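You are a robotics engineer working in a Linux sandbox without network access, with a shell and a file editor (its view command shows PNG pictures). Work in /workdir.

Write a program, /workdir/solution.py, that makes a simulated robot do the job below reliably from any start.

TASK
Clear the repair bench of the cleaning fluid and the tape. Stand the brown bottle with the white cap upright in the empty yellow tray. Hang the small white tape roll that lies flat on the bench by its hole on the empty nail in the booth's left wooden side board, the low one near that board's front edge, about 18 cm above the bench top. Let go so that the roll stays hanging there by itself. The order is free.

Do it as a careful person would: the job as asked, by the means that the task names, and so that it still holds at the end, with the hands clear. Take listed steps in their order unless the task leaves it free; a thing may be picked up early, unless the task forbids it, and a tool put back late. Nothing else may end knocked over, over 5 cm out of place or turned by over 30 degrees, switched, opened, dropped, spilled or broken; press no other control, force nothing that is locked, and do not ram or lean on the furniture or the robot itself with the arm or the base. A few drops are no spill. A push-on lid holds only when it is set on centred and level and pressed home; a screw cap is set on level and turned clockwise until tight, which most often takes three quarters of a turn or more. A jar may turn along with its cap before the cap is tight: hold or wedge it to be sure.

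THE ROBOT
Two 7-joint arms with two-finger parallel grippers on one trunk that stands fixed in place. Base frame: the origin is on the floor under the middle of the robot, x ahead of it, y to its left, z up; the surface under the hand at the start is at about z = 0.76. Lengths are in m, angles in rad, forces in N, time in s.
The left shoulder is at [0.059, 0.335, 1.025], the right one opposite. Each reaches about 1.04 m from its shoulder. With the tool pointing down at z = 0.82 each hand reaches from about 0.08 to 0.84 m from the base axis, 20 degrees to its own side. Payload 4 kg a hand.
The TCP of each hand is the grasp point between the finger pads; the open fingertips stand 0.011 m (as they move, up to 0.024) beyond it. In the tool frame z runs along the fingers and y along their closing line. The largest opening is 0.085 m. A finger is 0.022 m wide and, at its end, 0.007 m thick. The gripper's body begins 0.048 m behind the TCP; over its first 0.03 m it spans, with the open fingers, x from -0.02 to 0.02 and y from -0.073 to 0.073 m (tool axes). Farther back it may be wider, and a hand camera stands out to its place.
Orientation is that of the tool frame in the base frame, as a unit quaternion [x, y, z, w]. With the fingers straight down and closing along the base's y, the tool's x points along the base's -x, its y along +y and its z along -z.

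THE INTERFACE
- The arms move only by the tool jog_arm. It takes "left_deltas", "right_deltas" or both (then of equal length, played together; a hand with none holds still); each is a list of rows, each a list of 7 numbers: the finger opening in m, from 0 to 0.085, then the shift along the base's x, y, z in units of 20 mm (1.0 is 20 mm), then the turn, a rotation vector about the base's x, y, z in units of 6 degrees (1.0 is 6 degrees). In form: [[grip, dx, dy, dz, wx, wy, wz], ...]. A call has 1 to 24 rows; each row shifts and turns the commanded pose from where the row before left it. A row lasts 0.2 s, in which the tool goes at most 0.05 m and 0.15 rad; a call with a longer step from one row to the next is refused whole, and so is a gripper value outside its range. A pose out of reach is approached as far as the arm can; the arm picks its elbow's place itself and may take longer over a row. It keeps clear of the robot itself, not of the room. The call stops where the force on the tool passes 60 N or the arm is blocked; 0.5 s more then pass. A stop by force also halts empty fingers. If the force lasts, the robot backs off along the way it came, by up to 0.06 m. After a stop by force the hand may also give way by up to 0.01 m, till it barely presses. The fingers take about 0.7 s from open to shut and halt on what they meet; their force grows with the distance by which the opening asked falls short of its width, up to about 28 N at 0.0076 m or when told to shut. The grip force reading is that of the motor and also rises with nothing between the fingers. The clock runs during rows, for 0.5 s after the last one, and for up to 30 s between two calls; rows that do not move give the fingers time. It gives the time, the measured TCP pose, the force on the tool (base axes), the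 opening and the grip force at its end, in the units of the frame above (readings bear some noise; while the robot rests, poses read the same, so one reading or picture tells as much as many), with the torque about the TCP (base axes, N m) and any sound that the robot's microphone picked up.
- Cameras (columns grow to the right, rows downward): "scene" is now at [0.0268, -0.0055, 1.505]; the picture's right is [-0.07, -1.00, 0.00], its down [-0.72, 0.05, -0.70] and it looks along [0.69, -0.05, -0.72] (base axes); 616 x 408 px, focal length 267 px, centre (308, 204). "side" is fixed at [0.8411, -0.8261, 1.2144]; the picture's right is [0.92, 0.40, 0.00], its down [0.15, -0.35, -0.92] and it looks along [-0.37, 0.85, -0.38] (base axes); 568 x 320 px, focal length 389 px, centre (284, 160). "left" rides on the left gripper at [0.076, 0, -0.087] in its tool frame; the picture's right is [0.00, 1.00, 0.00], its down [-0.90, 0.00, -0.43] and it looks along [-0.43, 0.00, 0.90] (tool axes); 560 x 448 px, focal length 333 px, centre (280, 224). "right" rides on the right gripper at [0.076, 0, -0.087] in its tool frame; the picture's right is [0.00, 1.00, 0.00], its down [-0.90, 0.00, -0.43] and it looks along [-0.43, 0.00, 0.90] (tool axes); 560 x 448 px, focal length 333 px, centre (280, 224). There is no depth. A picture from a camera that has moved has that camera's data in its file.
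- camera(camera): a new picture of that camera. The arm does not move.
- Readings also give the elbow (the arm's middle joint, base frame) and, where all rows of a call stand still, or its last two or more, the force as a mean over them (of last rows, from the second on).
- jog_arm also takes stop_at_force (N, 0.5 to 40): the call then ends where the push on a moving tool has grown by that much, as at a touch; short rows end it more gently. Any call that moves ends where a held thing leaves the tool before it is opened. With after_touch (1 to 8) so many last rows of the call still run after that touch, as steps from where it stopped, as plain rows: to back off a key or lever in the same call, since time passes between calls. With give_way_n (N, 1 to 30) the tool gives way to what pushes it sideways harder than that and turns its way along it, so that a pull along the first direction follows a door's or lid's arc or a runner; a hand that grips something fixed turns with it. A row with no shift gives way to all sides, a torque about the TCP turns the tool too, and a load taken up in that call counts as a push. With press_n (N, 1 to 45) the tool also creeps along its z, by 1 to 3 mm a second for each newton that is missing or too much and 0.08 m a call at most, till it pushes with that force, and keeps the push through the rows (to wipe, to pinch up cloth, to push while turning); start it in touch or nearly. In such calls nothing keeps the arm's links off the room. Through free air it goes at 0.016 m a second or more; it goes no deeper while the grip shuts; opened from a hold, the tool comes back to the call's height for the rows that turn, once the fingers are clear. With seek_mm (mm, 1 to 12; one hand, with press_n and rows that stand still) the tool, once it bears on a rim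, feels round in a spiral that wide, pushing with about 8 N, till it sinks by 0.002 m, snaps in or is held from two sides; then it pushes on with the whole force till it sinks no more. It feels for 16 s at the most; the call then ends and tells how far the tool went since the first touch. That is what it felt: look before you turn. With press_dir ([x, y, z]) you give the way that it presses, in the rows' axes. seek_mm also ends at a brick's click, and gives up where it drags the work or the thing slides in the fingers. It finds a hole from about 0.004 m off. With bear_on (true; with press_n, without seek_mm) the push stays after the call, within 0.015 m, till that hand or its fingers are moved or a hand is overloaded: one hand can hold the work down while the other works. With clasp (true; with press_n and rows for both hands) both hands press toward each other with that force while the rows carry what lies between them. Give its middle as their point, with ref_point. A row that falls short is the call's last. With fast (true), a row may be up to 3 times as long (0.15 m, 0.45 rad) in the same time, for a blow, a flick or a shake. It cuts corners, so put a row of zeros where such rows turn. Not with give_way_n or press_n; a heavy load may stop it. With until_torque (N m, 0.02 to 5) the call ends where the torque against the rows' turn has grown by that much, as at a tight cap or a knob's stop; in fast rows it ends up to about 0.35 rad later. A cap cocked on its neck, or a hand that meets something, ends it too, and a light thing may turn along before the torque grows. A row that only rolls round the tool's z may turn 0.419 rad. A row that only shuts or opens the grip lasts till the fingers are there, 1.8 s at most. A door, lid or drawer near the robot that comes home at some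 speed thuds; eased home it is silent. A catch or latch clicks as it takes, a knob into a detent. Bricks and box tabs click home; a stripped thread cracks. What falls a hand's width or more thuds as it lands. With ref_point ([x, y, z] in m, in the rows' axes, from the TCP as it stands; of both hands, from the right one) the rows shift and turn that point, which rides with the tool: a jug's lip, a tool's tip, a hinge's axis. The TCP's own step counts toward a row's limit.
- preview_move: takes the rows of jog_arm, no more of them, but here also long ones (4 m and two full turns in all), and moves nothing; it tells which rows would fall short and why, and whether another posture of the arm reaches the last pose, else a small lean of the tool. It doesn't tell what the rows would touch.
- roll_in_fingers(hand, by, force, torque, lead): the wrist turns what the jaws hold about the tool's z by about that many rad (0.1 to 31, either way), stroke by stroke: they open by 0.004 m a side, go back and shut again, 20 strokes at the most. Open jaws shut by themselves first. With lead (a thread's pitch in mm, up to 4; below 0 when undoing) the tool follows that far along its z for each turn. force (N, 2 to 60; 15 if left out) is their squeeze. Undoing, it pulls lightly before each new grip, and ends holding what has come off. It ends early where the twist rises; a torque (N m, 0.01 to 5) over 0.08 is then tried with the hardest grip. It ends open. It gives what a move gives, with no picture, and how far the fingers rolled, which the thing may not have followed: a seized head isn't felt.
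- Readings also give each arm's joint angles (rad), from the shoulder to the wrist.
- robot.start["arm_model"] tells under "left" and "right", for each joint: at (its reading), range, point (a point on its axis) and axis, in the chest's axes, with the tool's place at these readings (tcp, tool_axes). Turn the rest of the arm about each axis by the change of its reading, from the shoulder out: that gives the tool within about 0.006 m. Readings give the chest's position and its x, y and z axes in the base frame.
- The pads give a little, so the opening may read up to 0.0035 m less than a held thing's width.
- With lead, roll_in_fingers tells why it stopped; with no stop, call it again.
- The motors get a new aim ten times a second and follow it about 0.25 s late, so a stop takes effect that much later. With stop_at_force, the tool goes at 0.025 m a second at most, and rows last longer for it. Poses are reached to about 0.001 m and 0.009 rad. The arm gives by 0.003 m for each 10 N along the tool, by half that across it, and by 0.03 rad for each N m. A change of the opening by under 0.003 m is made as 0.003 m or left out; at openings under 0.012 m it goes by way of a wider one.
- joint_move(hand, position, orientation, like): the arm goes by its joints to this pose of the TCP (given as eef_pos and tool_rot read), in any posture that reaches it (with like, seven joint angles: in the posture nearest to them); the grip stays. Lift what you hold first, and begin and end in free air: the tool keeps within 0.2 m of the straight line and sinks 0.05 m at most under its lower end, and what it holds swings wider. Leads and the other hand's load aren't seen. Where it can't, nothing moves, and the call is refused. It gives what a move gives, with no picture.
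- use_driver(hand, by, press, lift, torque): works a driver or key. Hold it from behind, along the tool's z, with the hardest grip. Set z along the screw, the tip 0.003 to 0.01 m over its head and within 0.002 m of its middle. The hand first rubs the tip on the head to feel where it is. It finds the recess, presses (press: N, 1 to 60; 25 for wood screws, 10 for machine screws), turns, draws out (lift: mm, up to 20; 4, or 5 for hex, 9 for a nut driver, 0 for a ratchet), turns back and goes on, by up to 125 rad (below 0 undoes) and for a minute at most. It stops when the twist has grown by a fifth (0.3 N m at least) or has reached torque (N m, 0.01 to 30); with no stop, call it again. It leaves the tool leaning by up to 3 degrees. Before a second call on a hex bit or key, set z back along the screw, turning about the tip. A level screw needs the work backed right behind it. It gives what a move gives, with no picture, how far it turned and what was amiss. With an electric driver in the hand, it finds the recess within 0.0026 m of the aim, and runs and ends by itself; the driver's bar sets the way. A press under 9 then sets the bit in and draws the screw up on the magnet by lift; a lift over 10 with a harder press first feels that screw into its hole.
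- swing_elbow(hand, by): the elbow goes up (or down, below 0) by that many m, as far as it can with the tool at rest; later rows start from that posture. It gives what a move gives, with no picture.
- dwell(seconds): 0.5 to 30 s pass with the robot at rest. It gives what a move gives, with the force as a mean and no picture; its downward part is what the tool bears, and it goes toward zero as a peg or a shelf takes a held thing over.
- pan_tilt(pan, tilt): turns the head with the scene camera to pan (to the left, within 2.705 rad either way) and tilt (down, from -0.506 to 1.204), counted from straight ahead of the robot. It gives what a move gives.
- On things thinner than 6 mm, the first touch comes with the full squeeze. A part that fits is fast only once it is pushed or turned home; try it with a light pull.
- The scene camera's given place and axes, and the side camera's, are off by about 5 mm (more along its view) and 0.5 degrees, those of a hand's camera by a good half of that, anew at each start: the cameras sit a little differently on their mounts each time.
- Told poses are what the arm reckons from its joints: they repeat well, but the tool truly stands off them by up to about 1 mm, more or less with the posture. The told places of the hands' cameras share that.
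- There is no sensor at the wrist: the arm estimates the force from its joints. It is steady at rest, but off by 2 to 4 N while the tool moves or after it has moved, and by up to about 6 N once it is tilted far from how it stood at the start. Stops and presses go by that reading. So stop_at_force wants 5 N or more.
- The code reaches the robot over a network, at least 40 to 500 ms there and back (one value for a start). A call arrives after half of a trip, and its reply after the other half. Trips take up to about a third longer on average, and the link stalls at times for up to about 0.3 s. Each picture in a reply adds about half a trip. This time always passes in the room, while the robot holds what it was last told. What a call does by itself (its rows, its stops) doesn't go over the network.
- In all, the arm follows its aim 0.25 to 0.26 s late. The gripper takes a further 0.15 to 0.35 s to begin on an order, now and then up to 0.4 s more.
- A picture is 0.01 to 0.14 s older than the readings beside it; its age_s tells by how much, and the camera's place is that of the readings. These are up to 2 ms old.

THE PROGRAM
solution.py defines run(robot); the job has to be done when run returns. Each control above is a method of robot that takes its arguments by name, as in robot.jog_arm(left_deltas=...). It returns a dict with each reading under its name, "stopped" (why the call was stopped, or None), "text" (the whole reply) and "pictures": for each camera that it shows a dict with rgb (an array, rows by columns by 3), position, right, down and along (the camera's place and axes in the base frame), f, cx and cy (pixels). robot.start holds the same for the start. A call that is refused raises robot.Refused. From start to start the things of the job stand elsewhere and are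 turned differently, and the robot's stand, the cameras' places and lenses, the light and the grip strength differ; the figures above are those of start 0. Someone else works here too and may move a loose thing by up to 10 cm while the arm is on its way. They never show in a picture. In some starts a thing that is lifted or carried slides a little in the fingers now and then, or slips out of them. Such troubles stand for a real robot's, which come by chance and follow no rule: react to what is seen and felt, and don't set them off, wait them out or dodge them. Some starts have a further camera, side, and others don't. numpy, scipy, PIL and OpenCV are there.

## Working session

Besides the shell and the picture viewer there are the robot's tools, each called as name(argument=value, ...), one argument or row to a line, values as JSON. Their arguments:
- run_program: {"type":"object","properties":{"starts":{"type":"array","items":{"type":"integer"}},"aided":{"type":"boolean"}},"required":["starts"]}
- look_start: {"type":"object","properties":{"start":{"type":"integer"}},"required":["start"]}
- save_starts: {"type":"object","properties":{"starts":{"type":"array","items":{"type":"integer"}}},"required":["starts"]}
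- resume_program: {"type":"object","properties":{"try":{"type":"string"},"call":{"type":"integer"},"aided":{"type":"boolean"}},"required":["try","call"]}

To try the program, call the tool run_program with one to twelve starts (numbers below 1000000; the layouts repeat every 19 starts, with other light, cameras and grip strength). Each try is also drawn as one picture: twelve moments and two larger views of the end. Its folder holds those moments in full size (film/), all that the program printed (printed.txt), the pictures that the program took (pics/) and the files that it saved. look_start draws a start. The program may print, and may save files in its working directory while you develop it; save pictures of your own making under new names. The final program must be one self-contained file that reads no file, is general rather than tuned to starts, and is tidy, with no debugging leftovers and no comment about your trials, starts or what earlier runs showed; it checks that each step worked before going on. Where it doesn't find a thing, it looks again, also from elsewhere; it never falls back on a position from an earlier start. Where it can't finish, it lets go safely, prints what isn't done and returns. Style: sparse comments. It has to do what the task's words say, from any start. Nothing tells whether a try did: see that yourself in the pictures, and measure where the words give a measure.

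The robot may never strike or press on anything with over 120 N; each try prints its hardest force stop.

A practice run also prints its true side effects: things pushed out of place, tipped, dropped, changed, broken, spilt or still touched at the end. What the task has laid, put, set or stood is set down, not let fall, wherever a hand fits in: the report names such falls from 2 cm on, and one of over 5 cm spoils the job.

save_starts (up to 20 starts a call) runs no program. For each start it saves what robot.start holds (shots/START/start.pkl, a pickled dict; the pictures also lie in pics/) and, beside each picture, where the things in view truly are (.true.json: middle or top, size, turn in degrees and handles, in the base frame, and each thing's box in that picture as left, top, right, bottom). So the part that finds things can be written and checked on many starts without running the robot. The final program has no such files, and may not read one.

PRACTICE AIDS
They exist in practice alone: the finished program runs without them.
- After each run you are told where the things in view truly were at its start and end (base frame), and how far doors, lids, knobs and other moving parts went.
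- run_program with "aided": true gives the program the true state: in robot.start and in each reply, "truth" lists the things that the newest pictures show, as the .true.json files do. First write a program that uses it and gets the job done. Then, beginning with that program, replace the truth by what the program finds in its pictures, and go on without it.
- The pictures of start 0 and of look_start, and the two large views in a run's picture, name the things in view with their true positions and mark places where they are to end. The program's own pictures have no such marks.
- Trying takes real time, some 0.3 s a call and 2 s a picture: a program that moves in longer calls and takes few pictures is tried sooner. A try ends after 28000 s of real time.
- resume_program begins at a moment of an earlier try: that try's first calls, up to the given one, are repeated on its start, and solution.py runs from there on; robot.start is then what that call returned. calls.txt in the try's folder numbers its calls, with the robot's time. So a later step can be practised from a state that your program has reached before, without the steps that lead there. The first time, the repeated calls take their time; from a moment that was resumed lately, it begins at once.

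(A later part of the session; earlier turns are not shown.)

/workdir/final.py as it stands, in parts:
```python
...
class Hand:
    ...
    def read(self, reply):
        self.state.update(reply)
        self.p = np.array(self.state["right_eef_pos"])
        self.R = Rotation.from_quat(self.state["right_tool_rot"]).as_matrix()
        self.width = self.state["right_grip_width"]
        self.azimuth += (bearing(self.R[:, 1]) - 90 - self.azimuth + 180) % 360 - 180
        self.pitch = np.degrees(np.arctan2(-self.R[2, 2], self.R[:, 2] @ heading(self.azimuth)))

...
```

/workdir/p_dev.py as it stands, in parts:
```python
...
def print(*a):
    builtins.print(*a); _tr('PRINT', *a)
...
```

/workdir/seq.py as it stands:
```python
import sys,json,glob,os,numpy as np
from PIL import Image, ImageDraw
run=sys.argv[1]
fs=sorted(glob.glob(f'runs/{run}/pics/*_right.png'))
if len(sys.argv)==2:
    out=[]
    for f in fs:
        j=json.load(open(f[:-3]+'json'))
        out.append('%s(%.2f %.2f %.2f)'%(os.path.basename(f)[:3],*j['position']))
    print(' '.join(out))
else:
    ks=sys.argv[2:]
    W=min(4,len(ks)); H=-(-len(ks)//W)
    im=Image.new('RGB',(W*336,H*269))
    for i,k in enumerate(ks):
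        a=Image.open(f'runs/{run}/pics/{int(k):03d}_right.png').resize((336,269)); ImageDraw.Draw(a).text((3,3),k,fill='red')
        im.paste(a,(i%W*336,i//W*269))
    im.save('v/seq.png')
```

run_program(
  starts=[145,146,147,148,149,150,151,152,153,154,155,156],
  aided=false,
)

```text
start 145: the program ran to its end; ended at 281 s after 193 calls; force stops 0; side effects: none; picture: runs/027_start145/film.png
truly, at the start (base frame, m): solvent bottle middle [0.675, 0.035, 0.818], turned -125.0 degrees; yellow parts tray top [0.717, -0.218, 0.763], turned -177.0 degrees; paper tape roll middle [0.475, 0.0, 0.767], turned -90.0 degrees; paper tape roll nail top [0.691, 0.235, 0.936], turned 0.0 degrees; charging lead middle [0.633, 0.218, 1.067]; charging lead middle [0.634, 0.236, 1.068]; broken headset band middle [0.68, 0.192, 1.064], turned -90.0 degrees; charging lead plug middle [0.631, 0.218, 0.919], turned 0.0 degrees; charging lead plug middle [0.633, 0.236, 0.922], turned 3.0 degrees; string middle [0.649, 0.248, 0.927]; earbud middle [0.721, 0.167, 1.019], turned 117.0 degrees; earbud cord middle [0.72, 0.168, 1.117]; charging lead middle [0.755, 0.178, 1.001]; charging lead middle [0.768, 0.198, 1.004]; charging lead middle [0.779, 0.168, 1.031]; charging lead middle [0.777, 0.21, 1.003]
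truly, at the end (base frame, m): solvent bottle middle [0.715, -0.22, 0.822], turned -118.0 degrees; yellow parts tray top [0.717, -0.218, 0.763], turned -177.0 degrees; paper tape roll middle [0.692, 0.235, 0.923], turned -180.0 degrees; paper tape roll nail top [0.691, 0.235, 0.936], turned 0.0 degrees; solvent bottle cap middle [0.715, -0.22, 0.873], turned -118.0 degrees; data cable middle [0.6, -0.107, 0.762]; parts tray middle [0.717, -0.218, 0.77], turned -177.0 degrees; broken headset band middle [0.68, 0.192, 1.064], turned -90.0 degrees; earbud middle [0.721, 0.167, 1.019], turned 117.0 degrees; charging lead middle [0.633, 0.218, 1.067]; earbud cord middle [0.72, 0.168, 1.117]; tweezer leg middle [0.742, -0.101, 0.764], turned to -0.0 degrees (shut 0.0, open 3.0); charging lead middle [0.634, 0.236, 1.068]; tweezers middle [0.747, -0.088, 0.761], turned 68.0 degrees; speaker module middle [0.751, -0.152, 0.763], turned -155.0 degrees; data cable USB plug middle [0.604, -0.381, 0.764], turned -90.0 degrees
truly, parts that move: soldering station dial turns from 0 (shut) to 140 (open) degrees: 0 at the start, 0 to 0 on the way, 0 at the end; tweezer leg turns from 0 (shut) to 3 (open) degrees: -0 at the start, -0 to -0 on the way, -0 at the end; display flex connector turns from 0 (shut) to 115 (open) degrees: -0 at the start, -0 to -0 on the way, -0 at the end; battery flex connector turns from 0 (shut) to 115 (open) degrees: -0 at the start, -0 to -0 on the way, -0 at the end
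Trying again: it slipped out of the fingers
Trying again: it slipped out of the fingers
Trying again: it slipped out of the fingers
Trying again: it slipped out of the fingers
The bottle stands in the tray.
The tape roll hangs on the nail.

start 146: the program ran to its end; ended at 141 s after 111 calls; force stops 0; side effects: none; picture: runs/027_start146/film.png
truly, at the start (base frame, m): solvent bottle middle [0.668, 0.088, 0.818], turned -11.0 degrees; yellow parts tray top [0.521, -0.207, 0.763], turned -38.0 degrees; paper tape roll middle [0.475, 0.0, 0.767], turned -90.0 degrees; paper tape roll nail top [0.691, 0.235, 0.936], turned 0.0 degrees; charging lead middle [0.634, 0.236, 1.068]; charging lead middle [0.633, 0.218, 1.067]; charging lead plug middle [0.633, 0.236, 0.922], turned 3.0 degrees; charging lead plug middle [0.631, 0.218, 0.919], turned 0.0 degrees; string middle [0.649, 0.248, 0.927]; broken headset band middle [0.68, 0.192, 1.064], turned -90.0 degrees; earbud middle [0.721, 0.167, 1.019], turned 117.0 degrees; parts tray middle [0.521, -0.207, 0.77], turned -38.0 degrees; earbud cord middle [0.72, 0.168, 1.117]; data cable middle [0.6, -0.107, 0.762]; charging lead middle [0.755, 0.178, 1.001]; charging lead middle [0.773, 0.237, 0.993]
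truly, at the end (base frame, m): solvent bottle middle [0.521, -0.209, 0.822], turned -11.0 degrees; yellow parts tray top [0.521, -0.207, 0.763], turned -38.0 degrees; paper tape roll middle [0.691, 0.235, 0.923], turned 1.0 degrees; paper tape roll nail top [0.691, 0.235, 0.936], turned 0.0 degrees; solvent bottle cap middle [0.521, -0.209, 0.873], turned -11.0 degrees; parts tray middle [0.521, -0.207, 0.77], turned -38.0 degrees; data cable middle [0.6, -0.107, 0.762]; broken headset band middle [0.68, 0.192, 1.064], turned -90.0 degrees; earbud middle [0.721, 0.167, 1.019], turned 117.0 degrees; charging lead middle [0.633, 0.218, 1.067]; earbud cord middle [0.72, 0.168, 1.117]; tweezer leg middle [0.742, -0.101, 0.764], turned to -0.0 degrees (shut 0.0, open 3.0); charging lead middle [0.634, 0.236, 1.068]; tweezers middle [0.747, -0.088, 0.761], turned 68.0 degrees; speaker module middle [0.751, -0.152, 0.763], turned -155.0 degrees; data cable USB plug middle [0.604, -0.381, 0.764], turned -90.0 degrees
truly, parts that move: tweezer leg turns from 0 (shut) to 3 (open) degrees: -0 at the start, -0 to -0 on the way, -0 at the end; soldering station dial turns from 0 (shut) to 140 (open) degrees: 0 at the start, 0 to 0 on the way, 0 at the end; display flex connector turns from 0 (shut) to 115 (open) degrees: -0 at the start, -0 to -0 on the way, -0 at the end
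The bottle stands in the tray.
The tape roll hangs on the nail.

start 147: the program ran to its end; ended at 135 s after 100 calls; force stops 0; side effects: none; picture: runs/027_start147/film.png
truly, at the start (base frame, m): solvent bottle middle [0.867, 0.122, 0.818], turned -90.0 degrees; yellow parts tray top [0.491, -0.191, 0.763], turned 38.0 degrees; paper tape roll middle [0.475, 0.0, 0.767], turned -90.0 degrees; paper tape roll nail top [0.691, 0.235, 0.936], turned 0.0 degrees; charging lead middle [0.633, 0.218, 1.067]; charging lead middle [0.634, 0.236, 1.068]; broken headset band middle [0.68, 0.192, 1.064], turned -90.0 degrees; charging lead plug middle [0.631, 0.218, 0.919], turned 0.0 degrees; charging lead plug middle [0.633, 0.236, 0.922], turned 3.0 degrees; string middle [0.649, 0.248, 0.927]; parts tray middle [0.491, -0.191, 0.77], turned 38.0 degrees; earbud cord middle [0.72, 0.168, 1.117]; earbud middle [0.721, 0.167, 1.019], turned 117.0 degrees; data cable middle [0.6, -0.107, 0.762]; charging lead middle [0.755, 0.179, 1.001]; charging lead middle [0.768, 0.198, 1.004]
truly, at the end (base frame, m): solvent bottle middle [0.492, -0.19, 0.822], turned -85.0 degrees; yellow parts tray top [0.491, -0.191, 0.763], turned 38.0 degrees; paper tape roll middle [0.691, 0.235, 0.923], turned -180.0 degrees; paper tape roll nail top [0.691, 0.235, 0.936], turned 0.0 degrees; solvent bottle cap middle [0.492, -0.19, 0.873], turned -85.0 degrees; parts tray middle [0.491, -0.191, 0.77], turned 38.0 degrees; data cable middle [0.6, -0.107, 0.762]; broken headset band middle [0.68, 0.192, 1.064], turned -90.0 degrees; sim tray middle [0.663, -0.304, 0.761], turned -169.0 degrees; earbud middle [0.721, 0.167, 1.019], turned 117.0 degrees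; charging lead middle [0.633, 0.218, 1.067]; earbud cord middle [0.72, 0.168, 1.117]; tweezer leg middle [0.742, -0.101, 0.764], turned to -0.0 degrees (shut 0.0, open 3.0); charging lead middle [0.634, 0.236, 1.068]; tweezers middle [0.747, -0.088, 0.761], turned 68.0 degrees; speaker module middle [0.751, -0.152, 0.763], turned -155.0 degrees
truly, parts that move: tweezer leg turns from 0 (shut) to 3 (open) degrees: -0 at the start, -0 to -0 on the way, -0 at the end; soldering station dial turns from 0 (shut) to 140 (open) degrees: 0 at the start, 0 to 0 on the way, 0 at the end; display flex connector turns from 0 (shut) to 115 (open) degrees: -0 at the start, -0 to -0 on the way, -0 at the end
The bottle stands in the tray.
The tape roll hangs on the nail.

start 148: the program ran to its end; ended at 160 s after 132 calls; force stops 0; side effects: none; picture: runs/027_start148/film.png
truly, at the start (base frame, m): solvent bottle middle [0.685, 0.07, 0.818], turned -99.0 degrees; yellow parts tray top [0.717, -0.218, 0.763], turned -177.0 degrees; paper tape roll middle [0.475, 0.0, 0.767], turned -90.0 degrees; paper tape roll nail top [0.691, 0.235, 0.936], turned 0.0 degrees; charging lead middle [0.633, 0.218, 1.067]; charging lead middle [0.634, 0.236, 1.068]; broken headset band middle [0.68, 0.192, 1.064], turned -90.0 degrees; charging lead plug middle [0.631, 0.218, 0.919], turned 0.0 degrees; charging lead plug middle [0.633, 0.236, 0.922], turned 3.0 degrees; string middle [0.649, 0.248, 0.927]; earbud cord middle [0.72, 0.168, 1.117]; earbud middle [0.721, 0.167, 1.019], turned 117.0 degrees; data cable middle [0.6, -0.107, 0.762]; charging lead middle [0.755, 0.178, 1.001]; data cable USB plug middle [0.604, -0.381, 0.764], turned -90.0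 degrees; solvent bottle cap middle [0.685, 0.07, 0.869], turned -99.0 degrees
truly, at the end (base frame, m): solvent bottle middle [0.715, -0.22, 0.822], turned -91.0 degrees; yellow parts tray top [0.717, -0.218, 0.763], turned -177.0 degrees; paper tape roll middle [0.692, 0.236, 0.923], turned 0.0 degrees; paper tape roll nail top [0.691, 0.235, 0.936], turned 0.0 degrees; solvent bottle cap middle [0.715, -0.22, 0.873], turned -91.0 degrees; data cable middle [0.6, -0.107, 0.762]; parts tray middle [0.717, -0.218, 0.77], turned -177.0 degrees; broken headset band middle [0.68, 0.192, 1.064], turned -90.0 degrees; sim tray middle [0.663, -0.304, 0.761], turned -169.0 degrees; earbud middle [0.721, 0.167, 1.019], turned 117.0 degrees; charging lead middle [0.633, 0.218, 1.067]; earbud cord middle [0.72, 0.168, 1.117]; tweezer leg middle [0.742, -0.101, 0.764], turned to -0.0 degrees (shut 0.0, open 3.0); charging lead middle [0.634, 0.236, 1.068]; tweezers middle [0.747, -0.088, 0.761], turned 68.0 degrees; speaker module middle [0.751, -0.152, 0.763], turned -155.0 degrees
truly, parts that move: soldering station dial turns from 0 (shut) to 140 (open) degrees: 0 at the start, 0 to 0 on the way, 0 at the end; tweezer leg turns from 0 (shut) to 3 (open) degrees: -0 at the start, -0 to -0 on the way, -0 at the end; display flex connector turns from 0 (shut) to 115 (open) degrees: -0 at the start, -0 to -0 on the way, -0 at the end
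Trying again: it slipped out of the fingers
The bottle stands in the tray.
The tape roll hangs on the nail.

start 149: the program ran to its end; ended at 169 s after 114 calls; force stops 0; side effects: none; picture: runs/027_start149/film.png
truly, at the start (base frame, m): solvent bottle middle [0.867, 0.072, 0.818], turned -90.0 degrees; yellow parts tray top [0.514, -0.277, 0.763], turned -164.0 degrees; paper tape roll middle [0.475, -0.05, 0.767], turned -90.0 degrees; paper tape roll nail top [0.691, 0.185, 0.936], turned 0.0 degrees; charging lead middle [0.633, 0.168, 1.067]; charging lead middle [0.634, 0.186, 1.068]; charging lead plug middle [0.631, 0.168, 0.919], turned 0.0 degrees; charging lead plug middle [0.633, 0.186, 0.922], turned 3.0 degrees; broken headset band middle [0.68, 0.142, 1.064], turned -90.0 degrees; string middle [0.649, 0.198, 0.927]; parts tray middle [0.514, -0.277, 0.77], turned -164.0 degrees; data cable middle [0.6, -0.157, 0.762]; earbud cord middle [0.72, 0.118, 1.117]; earbud middle [0.721, 0.117, 1.019], turned 117.0 degrees; charging lead middle [0.755, 0.128, 1.001]; sim tray middle [0.663, -0.354, 0.761], turned -169.0 degrees
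truly, at the end (base frame, m): solvent bottle middle [0.513, -0.281, 0.822], turned -90.0 degrees; yellow parts tray top [0.514, -0.277, 0.763], turned -164.0 degrees; paper tape roll middle [0.692, 0.185, 0.923], turned 0.0 degrees; paper tape roll nail top [0.691, 0.185, 0.936], turned 0.0 degrees; solvent bottle cap middle [0.513, -0.281, 0.873], turned -90.0 degrees; data cable middle [0.6, -0.157, 0.762]; parts tray middle [0.514, -0.277, 0.77], turned -164.0 degrees; broken headset band middle [0.68, 0.142, 1.064], turned -90.0 degrees; charging lead middle [0.633, 0.168, 1.067]; earbud middle [0.721, 0.117, 1.019], turned 117.0 degrees; earbud cord middle [0.72, 0.118, 1.117]; charging lead middle [0.634, 0.186, 1.068]; charging lead plug middle [0.631, 0.168, 0.919], turned 0.0 degrees; charging lead middle [0.755, 0.128, 1.001]; charging lead plug middle [0.633, 0.186, 0.922], turned 3.0 degrees; charging lead middle [0.779, 0.118, 1.031]
truly, parts that move: tweezer leg turns from 0 (shut) to 3 (open) degrees: -0 at the start, -0 to -0 on the way, -0 at the end; display flex connector turns from 0 (shut) to 115 (open) degrees: -0 at the start, -0 to -0 on the way, -0 at the end; battery flex connector turns from 0 (shut) to 115 (open) degrees: -0 at the start, -0 to -0 on the way, -0 at the end; soldering station dial turns from 0 (shut) to 140 (open) degrees: 0 at the start, 0 to 0 on the way, 0 at the end
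The bottle stands in the tray.
The tape roll hangs on the nail.

start 150: the program ran to its end; ended at 157 s after 98 calls; force stops 0; side effects: none; picture: runs/027_start150/film.png
truly, at the start (base frame, m): solvent bottle middle [0.676, 0.015, 0.818], turned 161.0 degrees; yellow parts tray top [0.667, -0.218, 0.763], turned -177.0 degrees; paper tape roll middle [0.425, 0.0, 0.767], turned -90.0 degrees; paper tape roll nail top [0.641, 0.235, 0.936], turned 0.0 degrees; charging lead middle [0.584, 0.236, 1.068]; charging lead middle [0.583, 0.218, 1.067]; broken headset band middle [0.63, 0.192, 1.064], turned -90.0 degrees; charging lead plug middle [0.583, 0.236, 0.922], turned 3.0 degrees; string middle [0.599, 0.248, 0.927]; charging lead plug middle [0.581, 0.218, 0.919], turned 0.0 degrees; earbud cord middle [0.67, 0.168, 1.117]; earbud middle [0.671, 0.167, 1.019], turned 117.0 degrees; charging lead middle [0.705, 0.178, 1.001]; charging lead middle [0.718, 0.198, 1.004]; charging lead middle [0.723, 0.237, 0.993]; charging lead middle [0.727, 0.225, 1.001]
truly, at the end (base frame, m): solvent bottle middle [0.667, -0.219, 0.822], turned 160.0 degrees; yellow parts tray top [0.667, -0.218, 0.763], turned -177.0 degrees; paper tape roll middle [0.641, 0.235, 0.923], turned 179.0 degrees; paper tape roll nail top [0.641, 0.235, 0.936], turned 0.0 degrees; solvent bottle cap middle [0.667, -0.219, 0.873], turned 160.0 degrees; data cable middle [0.55, -0.107, 0.762]; charging lead middle [0.584, 0.236, 1.068]; parts tray middle [0.667, -0.218, 0.77], turned -177.0 degrees; charging lead middle [0.583, 0.218, 1.067]; earbud middle [0.671, 0.167, 1.019], turned 117.0 degrees; tweezer leg middle [0.692, -0.101, 0.764], turned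 to -0.0 degrees (shut 0.0, open 3.0); earbud cord middle [0.67, 0.168, 1.117]; broken headset band middle [0.63, 0.192, 1.064], turned -90.0 degrees; tweezers middle [0.697, -0.088, 0.761], turned 68.0 degrees; speaker module middle [0.701, -0.152, 0.763], turned -155.0 degrees; sim tray middle [0.613, -0.304, 0.761], turned -169.0 degrees
truly, parts that move: soldering station dial turns from 0 (shut) to 140 (open) degrees: 0 at the start, 0 to 0 on the way, 0 at the end; tweezer leg turns from 0 (shut) to 3 (open) degrees: -0 at the start, -0 to -0 on the way, -0 at the end; display flex connector turns from 0 (shut) to 115 (open) degrees: -0 at the start, -0 to -0 on the way, -0 at the end; battery flex connector turns from 0 (shut) to 115 (open) degrees: -0 at the start, -0 to -0 on the way, -0 at the end
The bottle stands in the tray.
The tape roll hangs on the nail.

start 151: the program ran to its end; ended at 171 s after 115 calls; force stops 0; side effects: none; picture: runs/027_start151/film.png
truly, at the start (base frame, m): solvent bottle middle [0.671, 0.033, 0.818], turned -167.0 degrees; yellow parts tray top [0.484, -0.26, 0.763], turned -21.0 degrees; paper tape roll middle [0.475, 0.0, 0.767], turned -90.0 degrees; paper tape roll nail top [0.691, 0.235, 0.936], turned 0.0 degrees; charging lead middle [0.633, 0.218, 1.067]; charging lead middle [0.634, 0.236, 1.068]; charging lead plug middle [0.633, 0.236, 0.922], turned 3.0 degrees; charging lead plug middle [0.631, 0.218, 0.919], turned 0.0 degrees; string middle [0.649, 0.248, 0.927]; broken headset band middle [0.68, 0.192, 1.064], turned -90.0 degrees; earbud middle [0.721, 0.167, 1.019], turned 117.0 degrees; earbud cord middle [0.72, 0.168, 1.117]; charging lead middle [0.755,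 0.179, 1.001]; charging lead middle [0.768, 0.198, 1.004]; charging lead middle [0.773, 0.237, 0.993]; charging lead middle [0.777, 0.225, 1.001]
truly, at the end (base frame, m): solvent bottle middle [0.484, -0.261, 0.822], turned -166.0 degrees; yellow parts tray top [0.484, -0.26, 0.763], turned -21.0 degrees; paper tape roll middle [0.691, 0.235, 0.923], turned -180.0 degrees; paper tape roll nail top [0.691, 0.235, 0.936], turned 0.0 degrees; solvent bottle cap middle [0.484, -0.261, 0.873], turned -166.0 degrees; data cable middle [0.6, -0.107, 0.762]; parts tray middle [0.484, -0.26, 0.77], turned -21.0 degrees; broken headset band middle [0.68, 0.192, 1.064], turned -90.0 degrees; sim tray middle [0.663, -0.304, 0.761], turned -169.0 degrees; earbud middle [0.721, 0.167, 1.019], turned 117.0 degrees; charging lead middle [0.633, 0.218, 1.067]; earbud cord middle [0.72, 0.168, 1.117]; tweezer leg middle [0.742, -0.101, 0.764], turned to -0.0 degrees (shut 0.0, open 3.0); charging lead middle [0.634, 0.236, 1.068]; tweezers middle [0.747, -0.088, 0.761], turned 68.0 degrees; speaker module middle [0.751, -0.152, 0.763], turned -155.0 degrees
truly, parts that move: soldering station dial turns from 0 (shut) to 140 (open) degrees: 0 at the start, 0 to 0 on the way, 0 at the end; tweezer leg turns from 0 (shut) to 3 (open) degrees: -0 at the start, -0 to -0 on the way, -0 at the end; display flex connector turns from 0 (shut) to 115 (open) degrees: -0 at the start, -0 to -0 on the way, -0 at the end; battery flex connector turns from 0 (shut) to 115 (open) degrees: -0 at the start, -0 to -0 on the way, -0 at the end
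The bottle stands in the tray.
The tape roll hangs on the nail.

start 152: the program ran to its end; ended at 187 s after 100 calls; force stops 0; side effects: none; picture: runs/027_start152/film.png
truly, at the start (base frame, m): solvent bottle middle [0.867, 0.122, 0.818], turned -90.0 degrees; yellow parts tray top [0.504, -0.308, 0.763], turned 128.0 degrees; paper tape roll middle [0.475, 0.0, 0.767], turned -90.0 degrees; paper tape roll nail top [0.691, 0.235, 0.936], turned 0.0 degrees; charging lead middle [0.633, 0.218, 1.067]; charging lead middle [0.634, 0.236, 1.068]; broken headset band middle [0.68, 0.192, 1.064], turned -90.0 degrees; charging lead plug middle [0.631, 0.218, 0.919], turned 0.0 degrees; data cable middle [0.6, -0.107, 0.762]; charging lead plug middle [0.633, 0.236, 0.922], turned 3.0 degrees; earbud cord middle [0.72, 0.168, 1.117]; string middle [0.649, 0.248, 0.927]; parts tray middle [0.504, -0.308, 0.77], turned 128.0 degrees; sim tray middle [0.663, -0.304, 0.761], turned -169.0 degrees; charging lead middle [0.755, 0.178, 1.001]; soldering station dial middle [0.709, -0.308, 0.78], turned to 0.0 degrees (shut 0.0, open 140.0)
truly, at the end (base frame, m): solvent bottle middle [0.503, -0.309, 0.822], turned -86.0 degrees; yellow parts tray top [0.504, -0.308, 0.763], turned 128.0 degrees; paper tape roll middle [0.692, 0.235, 0.923], turned 0.0 degrees; paper tape roll nail top [0.691, 0.235, 0.936], turned 0.0 degrees; solvent bottle cap middle [0.503, -0.309, 0.873], turned -86.0 degrees; data cable middle [0.6, -0.107, 0.762]; parts tray middle [0.504, -0.308, 0.77], turned 128.0 degrees; broken headset band middle [0.68, 0.192, 1.064], turned -90.0 degrees; sim tray middle [0.663, -0.304, 0.761], turned -169.0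 degrees; charging lead middle [0.633, 0.218, 1.067]; earbud cord middle [0.72, 0.168, 1.117]; tweezer leg middle [0.742, -0.101, 0.764], turned to -0.0 degrees (shut 0.0, open 3.0); charging lead middle [0.634, 0.236, 1.068]; tweezers middle [0.747, -0.088, 0.761], turned 68.0 degrees; speaker module middle [0.751, -0.152, 0.763], turned -155.0 degrees; data cable USB plug middle [0.604, -0.381, 0.764], turned -90.0 degrees
truly, parts that move: soldering station dial turns from 0 (shut) to 140 (open) degrees: 0 at the start, 0 to 0 on the way, 0 at the end; tweezer leg turns from 0 (shut) to 3 (open) degrees: -0 at the start, -0 to -0 on the way, -0 at the end; display flex connector turns from 0 (shut) to 115 (open) degrees: -0 at the start, -0 to -0 on the way, -0 at the end
The bottle stands in the tray.
The tape roll hangs on the nail.

start 153: the program ran to its end; ended at 192 s after 138 calls; force stops 0; side effects: none; picture: runs/027_start153/film.png
truly, at the start (base frame, m): solvent bottle middle [0.67, 0.078, 0.818], turned -72.0 degrees; yellow parts tray top [0.717, -0.218, 0.763], turned -177.0 degrees; paper tape roll middle [0.475, 0.0, 0.767], turned -90.0 degrees; paper tape roll nail top [0.691, 0.235, 0.936], turned 0.0 degrees; charging lead middle [0.633, 0.218, 1.067]; charging lead middle [0.634, 0.236, 1.068]; broken headset band middle [0.68, 0.192, 1.064], turned -90.0 degrees; earbud cord middle [0.72, 0.168, 1.117]; charging lead plug middle [0.631, 0.218, 0.919], turned 0.0 degrees; charging lead plug middle [0.633, 0.236, 0.922], turned 3.0 degrees; string middle [0.649, 0.248, 0.927]; data cable middle [0.6, -0.107, 0.762]; sim tray middle [0.663, -0.304, 0.761], turned -169.0 degrees; data cable USB plug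 middle [0.604, -0.381, 0.764], turned -90.0 degrees; charging lead middle [0.755, 0.178, 1.001]; soldering station dial middle [0.709, -0.308, 0.78], turned to 0.0 degrees (shut 0.0, open 140.0)
truly, at the end (base frame, m): solvent bottle middle [0.719, -0.213, 0.822], turned -60.0 degrees; yellow parts tray top [0.716, -0.219, 0.763], turned -177.0 degrees; paper tape roll middle [0.691, 0.235, 0.923], turned 0.0 degrees; paper tape roll nail top [0.691, 0.235, 0.936], turned 0.0 degrees; solvent bottle cap middle [0.719, -0.213, 0.873], turned -60.0 degrees; data cable middle [0.6, -0.107, 0.762]; parts tray middle [0.716, -0.219, 0.77], turned -177.0 degrees; broken headset band middle [0.68, 0.192, 1.064], turned -90.0 degrees; earbud middle [0.721, 0.167, 1.019], turned 117.0 degrees; charging lead middle [0.633, 0.218, 1.067]; earbud cord middle [0.72, 0.168, 1.117]; tweezer leg middle [0.742, -0.101, 0.764], turned to -0.0 degrees (shut 0.0, open 3.0); charging lead middle [0.634, 0.236, 1.068]; tweezers middle [0.747, -0.088, 0.761], turned 68.0 degrees; soldering station dial middle [0.709, -0.308, 0.78], turned to 0.0 degrees (shut 0.0, open 140.0); speaker module middle [0.751, -0.152, 0.763], turned -155.0 degrees
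truly, parts that move: soldering station dial turns from 0 (shut) to 140 (open) degrees: 0 at the start, 0 to 0 on the way, 0 at the end; tweezer leg turns from 0 (shut) to 3 (open) degrees: -0 at the start, -0 to -0 on the way, -0 at the end; display flex connector turns from 0 (shut) to 115 (open) degrees: -0 at the start, -0 to -0 on the way, -0 at the end
Trying again: it slipped out of the fingers
Trying again: it slipped out of the fingers
The bottle stands in the tray.
The tape roll hangs on the nail.

start 154: the program ran to its end; ended at 131 s after 100 calls; force stops 0; side effects: none; picture: runs/027_start154/film.png
truly, at the start (base frame, m): solvent bottle middle [0.917, 0.072, 0.818], turned -90.0 degrees; yellow parts tray top [0.544, -0.207, 0.763], turned 64.0 degrees; paper tape roll middle [0.525, -0.05, 0.767], turned -90.0 degrees; paper tape roll nail top [0.741, 0.185, 0.936], turned 0.0 degrees; charging lead middle [0.684, 0.186, 1.068]; charging lead middle [0.683, 0.168, 1.067]; broken headset band middle [0.73, 0.142, 1.064], turned -90.0 degrees; charging lead plug middle [0.683, 0.186, 0.922], turned 3.0 degrees; charging lead plug middle [0.681, 0.168, 0.919], turned 0.0 degrees; string middle [0.699, 0.198, 0.927]; earbud cord middle [0.77, 0.118, 1.117]; parts tray middle [0.544, -0.207, 0.77], turned 64.0 degrees; earbud middle [0.771, 0.117, 1.019], turned 117.0 degrees; charging lead middle [0.805, 0.128, 1.001]; data cable middle [0.65, -0.157, 0.762]; charging lead middle [0.818, 0.148, 1.004]
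truly, at the end (base frame, m): solvent bottle middle [0.542, -0.208, 0.822], turned -80.0 degrees; yellow parts tray top [0.544, -0.207, 0.763], turned 64.0 degrees; paper tape roll middle [0.742, 0.185, 0.923], turned 0.0 degrees; paper tape roll nail top [0.741, 0.185, 0.936], turned 0.0 degrees; solvent bottle cap middle [0.542, -0.208, 0.873], turned -80.0 degrees; parts tray middle [0.544, -0.207, 0.77], turned 64.0 degrees; data cable middle [0.65, -0.157, 0.762]; charging lead middle [0.683, 0.168, 1.067]; broken headset band middle [0.73, 0.142, 1.064], turned -90.0 degrees; charging lead middle [0.684, 0.186, 1.068]; earbud middle [0.771, 0.117, 1.019], turned 117.0 degrees; earbud cord middle [0.77, 0.118, 1.117]; charging lead plug middle [0.681, 0.168, 0.919], turned 0.0 degrees; charging lead plug middle [0.683, 0.186, 0.922], turned 3.0 degrees; charging lead middle [0.805, 0.128, 1.001]; string middle [0.699, 0.198, 0.927]
truly, parts that move: tweezer leg turns from 0 (shut) to 3 (open) degrees: -0 at the start, -0 to -0 on the way, -0 at the end; display flex connector turns from 0 (shut) to 115 (open) degrees: -0 at the start, -0 to -0 on the way, -0 at the end; soldering station dial turns from 0 (shut) to 140 (open) degrees: 0 at the start, 0 to 0 on the way, 0 at the end
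The bottle stands in the tray.
The tape roll hangs on the nail.

start 155: the program ran to its end; ended at 152 s after 100 calls; force stops 0; side effects: none; picture: runs/027_start155/film.png
truly, at the start (base frame, m): solvent bottle middle [0.867, 0.122, 0.818], turned -90.0 degrees; yellow parts tray top [0.518, -0.095, 0.763], turned -168.0 degrees; paper tape roll middle [0.475, 0.0, 0.767], turned -90.0 degrees; paper tape roll nail top [0.691, 0.235, 0.936], turned 0.0 degrees; charging lead middle [0.634, 0.236, 1.068]; charging lead middle [0.633, 0.218, 1.067]; broken headset band middle [0.68, 0.192, 1.064], turned -90.0 degrees; charging lead plug middle [0.633, 0.236, 0.922], turned 3.0 degrees; charging lead plug middle [0.631, 0.218, 0.919], turned 0.0 degrees; string middle [0.649, 0.248, 0.927]; earbud cord middle [0.72, 0.168, 1.117]; earbud middle [0.721, 0.167, 1.019], turned 117.0 degrees; parts tray middle [0.518, -0.095, 0.77], turned -168.0 degrees; charging lead middle [0.755, 0.178, 1.001]; charging lead middle [0.768, 0.198, 1.004]; charging lead middle [0.773, 0.237, 0.993]
truly, at the end (base frame, m): solvent bottle middle [0.517, -0.096, 0.822], turned -85.0 degrees; yellow parts tray top [0.518, -0.095, 0.763], turned -168.0 degrees; paper tape roll middle [0.691, 0.235, 0.923], turned 5.0 degrees; paper tape roll nail top [0.691, 0.235, 0.936], turned 0.0 degrees; solvent bottle cap middle [0.517, -0.096, 0.873], turned -85.0 degrees; parts tray middle [0.518, -0.095, 0.77], turned -168.0 degrees; data cable middle [0.6, -0.107, 0.762]; broken headset band middle [0.68, 0.192, 1.064], turned -90.0 degrees; earbud middle [0.721, 0.167, 1.019], turned 117.0 degrees; charging lead middle [0.633, 0.218, 1.067]; earbud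 cord middle [0.72, 0.168, 1.117]; tweezer leg middle [0.742, -0.101, 0.764], turned to -0.0 degrees (shut 0.0, open 3.0); charging lead middle [0.634, 0.236, 1.068]; tweezers middle [0.747, -0.088, 0.761], turned 68.0 degrees; speaker module middle [0.751, -0.152, 0.763], turned -155.0 degrees; data cable USB plug middle [0.604, -0.381, 0.764], turned -90.0 degrees
truly, parts that move: soldering station dial turns from 0 (shut) to 140 (open) degrees: 0 at the start, 0 to 0 on the way, 0 at the end; tweezer leg turns from 0 (shut) to 3 (open) degrees: -0 at the start, -0 to -0 on the way, -0 at the end
The bottle stands in the tray.
The tape roll hangs on the nail.

start 156: the program ran to its end; ended at 143 s after 98 calls; force stops 0; side effects: none; picture: runs/027_start156/film.png
truly, at the start (base frame, m): solvent bottle middle [0.68, 0.094, 0.818], turned -19.0 degrees; yellow parts tray top [0.519, -0.056, 0.763], turned -171.0 degrees; paper tape roll middle [0.475, 0.05, 0.767], turned -90.0 degrees; paper tape roll nail top [0.691, 0.285, 0.936], turned 0.0 degrees; charging lead middle [0.633, 0.268, 1.067]; charging lead middle [0.634, 0.286, 1.068]; broken headset band middle [0.68, 0.242, 1.064], turned -90.0 degrees; charging lead plug middle [0.633, 0.286, 0.922], turned 3.0 degrees; charging lead plug middle [0.631, 0.268, 0.919], turned 0.0 degrees; string middle [0.649, 0.298, 0.927]; earbud cord middle [0.72, 0.218, 1.117]; earbud middle [0.721, 0.217, 1.019], turned 117.0 degrees; charging lead middle [0.755, 0.228, 1.001]; charging lead middle [0.768, 0.248, 1.004]; charging lead middle [0.779, 0.218, 1.031]; charging lead middle [0.773, 0.287, 0.993]
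truly, at the end (base frame, m): solvent bottle middle [0.519, -0.057, 0.822], turned -19.0 degrees; yellow parts tray top [0.519, -0.056, 0.763], turned -171.0 degrees; paper tape roll middle [0.692, 0.285, 0.923], turned 180.0 degrees; paper tape roll nail top [0.691, 0.285, 0.936], turned 0.0 degrees; solvent bottle cap middle [0.519, -0.057, 0.873], turned -19.0 degrees; parts tray middle [0.519, -0.056, 0.77], turned -171.0 degrees; data cable middle [0.6, -0.057, 0.762]; charging lead middle [0.634, 0.286, 1.068]; data cable USB plug middle [0.604, -0.331, 0.764], turned -90.0 degrees; charging lead middle [0.633, 0.268, 1.067]; stencil pouch middle [0.719, -0.24, 0.761], turned -179.0 degrees; speaker module middle [0.751, -0.102, 0.763], turned -155.0 degrees; soldering station middle [0.711, -0.312, 0.783], turned -90.0 degrees; tweezer leg middle [0.742, -0.051, 0.764], turned to -0.0 degrees (shut 0.0, open 3.0); tweezers middle [0.747, -0.038, 0.761], turned 68.0 degrees; pry spatula middle [0.766, -0.099, 0.76], turned -161.0 degrees
truly, parts that move: soldering station dial turns from 0 (shut) to 140 (open) degrees: 0 at the start, 0 to 0 on the way, 0 at the end; tweezer leg turns from 0 (shut) to 3 (open) degrees: -0 at the start, -0 to -0 on the way, -0 at the end; display flex connector turns from 0 (shut) to 115 (open) degrees: -0 at the start, -0 to -0 on the way, -0 at the end
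The bottle stands in the tray.
The tape roll hangs on the nail.
```

View /workdir/runs/027_start145/film.png

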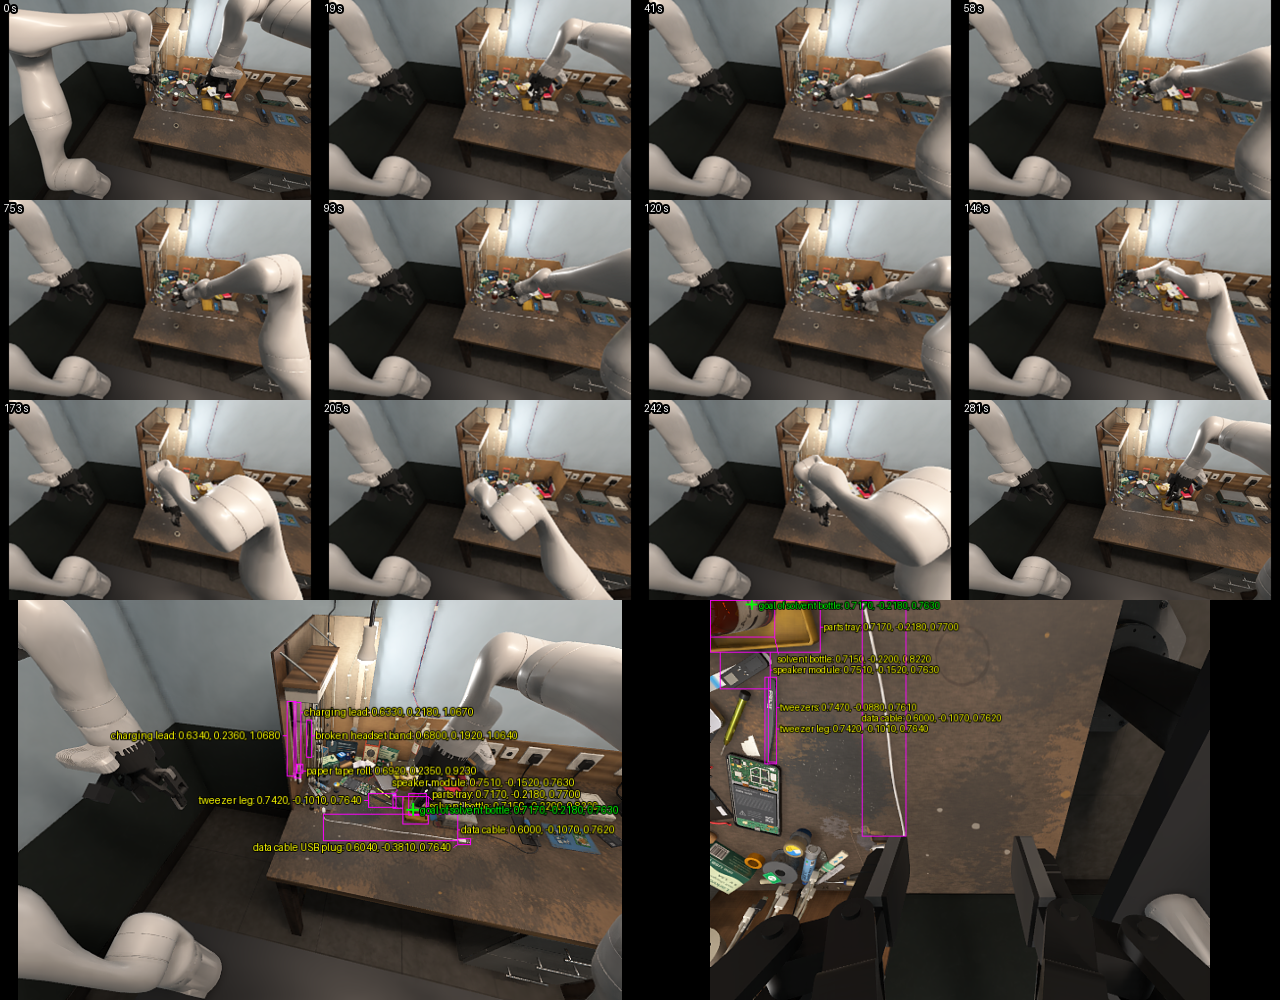

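```bash
cd /workdir && for s in 145 148 153; do echo "== $s"; python3 seq.py 027_start$s | sed 's/0\././g'; done
```

```text
== 145
000(.37 -.12 1.21) 005(.38 -.10 1.11) 008(.50 -.05 1.14) 010(.68 -.14 1.13) 013(.52 -.24 1.12) 015(.49 -.21 1.08) 018(.65 -.21 1.01) 020(.60 -.22 1.01) 026(.52 -.12 .96) 029(.55 -.09 .92) 031(.56 -.08 .90) 033(.57 -.07 .88) 036(.58 -.06 .86) 038(.59 -.05 .85) 045(.55 -.08 .96) 052(.53 -.11 .96) 054(.55 -.09 .92) 057(.56 -.08 .90) 059(.58 -.06 .88) 061(.59 -.05 .86) 064(.60 -.04 .85) 070(.56 -.08 .96) 071(.56 -.08 .96) 078(.54 -.11 .96) 081(.56 -.09 .92) 083(.57 -.07 .90) 086(.59 -.06 .88) 088(.60 -.05 .86) 090(.61 -.04 .85) 094(.61 -.04 .90) 097(.63 -.30 .90) 099(.63 -.30 .88) 102(.63 -.30 .85) 108(.59 -.34 1.04) 110(.67 -.38 1.04) 115(.61 .02 .95) 117(.68 .01 1.02) 119(.74 .02 .95) 122(.69 .05 .93) 124(.64 .06 .93) 130(.47 -.03 1.05) 133(.47 -.03 .98) 135(.47 -.03 .94) 138(.47 -.03 .92) 140(.47 -.03 1.05) 146(.41 -.05 1.05) 149(.41 -.05 .98) 151(.41 -.05 .94) 153(.41 -.05 .92) 156(.41 -.05 .90) 163(.41 -.02 1.10) 167(.44 -.03 1.05) 170(.44 -.03 .98) 173(.44 -.03 .94) 175(.44 -.03 .92) 177(.44 -.03 .90) 184(.44 -.01 1.13) 188(.39 -.08 1.05) 192(.39 -.08 .98) 194(.39 -.08 .94) 196(.39 -.08 .92) 198(.39 -.08 .90) 205(.69 .05 .91) 207(.69 .08 .90) 217(.69 .04 .93) 219(.63 .05 .95) 223(.59 -.34 1.05) 225(.70 -.39 1.04)
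== 148
000(.42 -.23 1.13) 005(.38 -.10 1.11) 007(.50 -.05 1.14) 010(.68 -.14 1.13) 012(.52 -.24 1.12) 015(.50 -.21 1.08) 017(.65 -.21 1.01) 019(.60 -.22 1.01) 025(.54 -.08 .96) 027(.56 -.06 .92) 030(.57 -.04 .90) 032(.58 -.03 .88) 034(.60 -.02 .86) 036(.60 -.01 .85) 043(.57 -.05 .96) 049(.53 -.07 .96) 052(.55 -.05 .92) 054(.57 -.04 .90) 056(.58 -.03 .88) 058(.59 -.02 .86) 061(.60 -.01 .85) 064(.60 -.01 .90) 068(.63 -.30 .90) 071(.63 -.30 .88) 073(.63 -.30 .85) 079(.60 -.34 1.05) 082(.67 -.38 1.05) 087(.61 .01 .95) 089(.68 -.00 1.02) 091(.74 .00 .95) 094(.70 .05 .93) 096(.65 .06 .93) 102(.48 -.03 1.05) 105(.48 -.03 .98) 107(.48 -.03 .94) 110(.48 -.03 1.05) 115(.41 -.06 1.05) 119(.41 -.06 .98) 121(.41 -.06 .94) 123(.41 -.06 .92) 126(.41 -.06 .90) 133(.69 .05 .91) 135(.69 .08 .90) 146(.69 .04 .94) 148(.63 .06 .95) 152(.59 -.34 1.04) 154(.67 -.38 1.05)
== 153
000(.42 -.21 1.13) 005(.38 -.10 1.11) 007(.50 -.05 1.14) 010(.68 -.14 1.13) 013(.52 -.24 1.12) 015(.50 -.21 1.08) 017(.65 -.21 1.01) 020(.60 -.21 1.01) 026(.52 -.07 .96) 029(.54 -.05 .92) 031(.55 -.03 .90) 033(.57 -.02 .88) 036(.58 -.01 .86) 038(.59 -.00 .85) 044(.55 -.04 .96) 051(.52 -.07 .96) 054(.54 -.05 .92) 056(.56 -.04 .90) 058(.57 -.03 .88) 061(.58 -.01 .86) 063(.59 -.01 .85) 067(.59 -.01 .90) 070(.63 -.30 .90) 072(.63 -.30 .88) 075(.63 -.30 .86) 081(.59 -.34 1.04) 083(.67 -.38 1.04) 088(.61 .02 .95) 091(.68 .01 1.02) 093(.74 .02 .95) 096(.69 .05 .93) 098(.65 .07 .93) 104(.47 -.03 1.05) 107(.47 -.03 .98) 110(.47 -.03 .94) 112(.47 -.03 .92) 114(.47 -.03 .90) 121(.47 -.01 1.13) 126(.47 -.03 1.05) 129(.47 -.03 .98) 132(.47 -.03 .94) 134(.47 -.03 .92) 136(.47 -.03 .90) 143(.69 .05 .91) 145(.69 .08 .90) 156(.69 .05 .94) 158(.63 .06 .95) 162(.60 -.33 1.04) 164(.67 -.38 1.04)
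```

```bash
cd /workdir && python3 seq.py 027_start145 45 71 163 184 217 219 223 225 && cmp solution.py final.py && cmp solution.py runs/027_start156/solution.py && echo same && grep -nE "open\(|pickle|truth|import " solution.py; grep -n "#" solution.py; python3 - <<'EOF'
import ast,re
s=open('/workdir/solution.py').read(); t=ast.parse(s)
names=[n.name for n in ast.walk(t) if isinstance(n,(ast.FunctionDef,ast.ClassDef))]
print('unused:',[n for n in names if len(re.findall(r'\b'+n+r'\b',s))<2])
EOF
```

```text
same
2:import cv2
3:import numpy as np
4:from scipy import ndimage, optimize, sparse
5:from scipy.spatial.transform import Rotation
589:    # TCP, azimuth and pitch of the poses from which the bench is looked over
603:        self.foot = self.carry_pitch = None  # the held, upright bottle: its foot in the tool's axes
604:        self.stand_at = self.lay_at = None  # where a held thing goes if its step fails
606:    # Getting about
691:    # Looking
713:        if self.bottle is not None:  # its brown side would pass for an edge of wood
743:    # The bottle
935:    # The tape roll
1063:        # In till the roll bears on the wood, then down till the nail bears the roll
1094:    # Recovering
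unused: ['run']
```

View /workdir/v/seq.png

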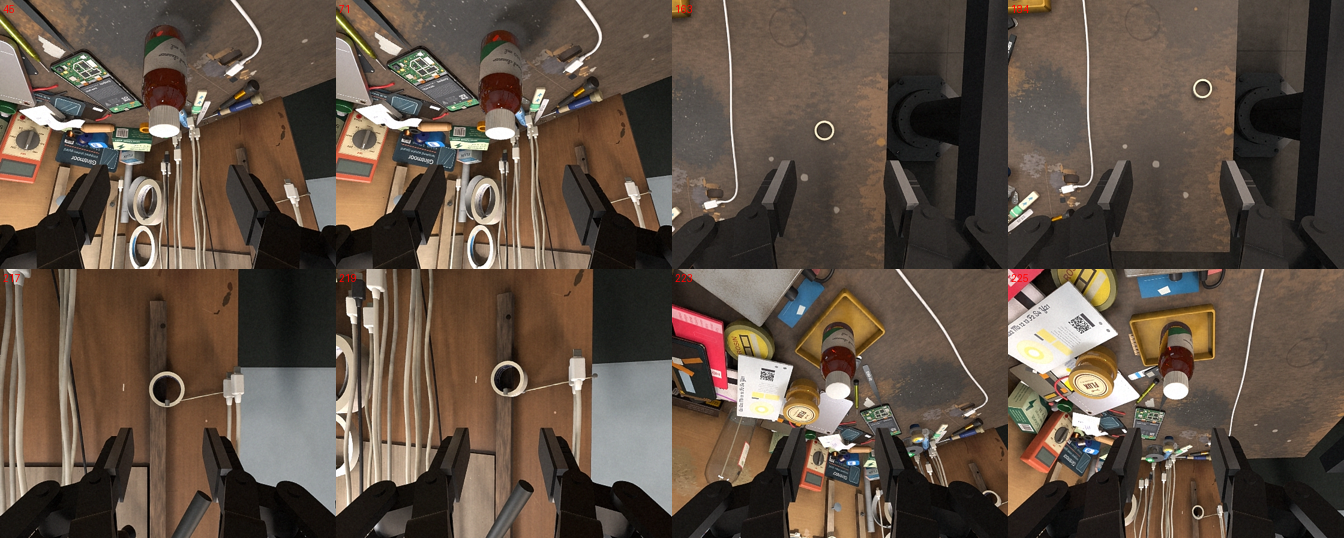

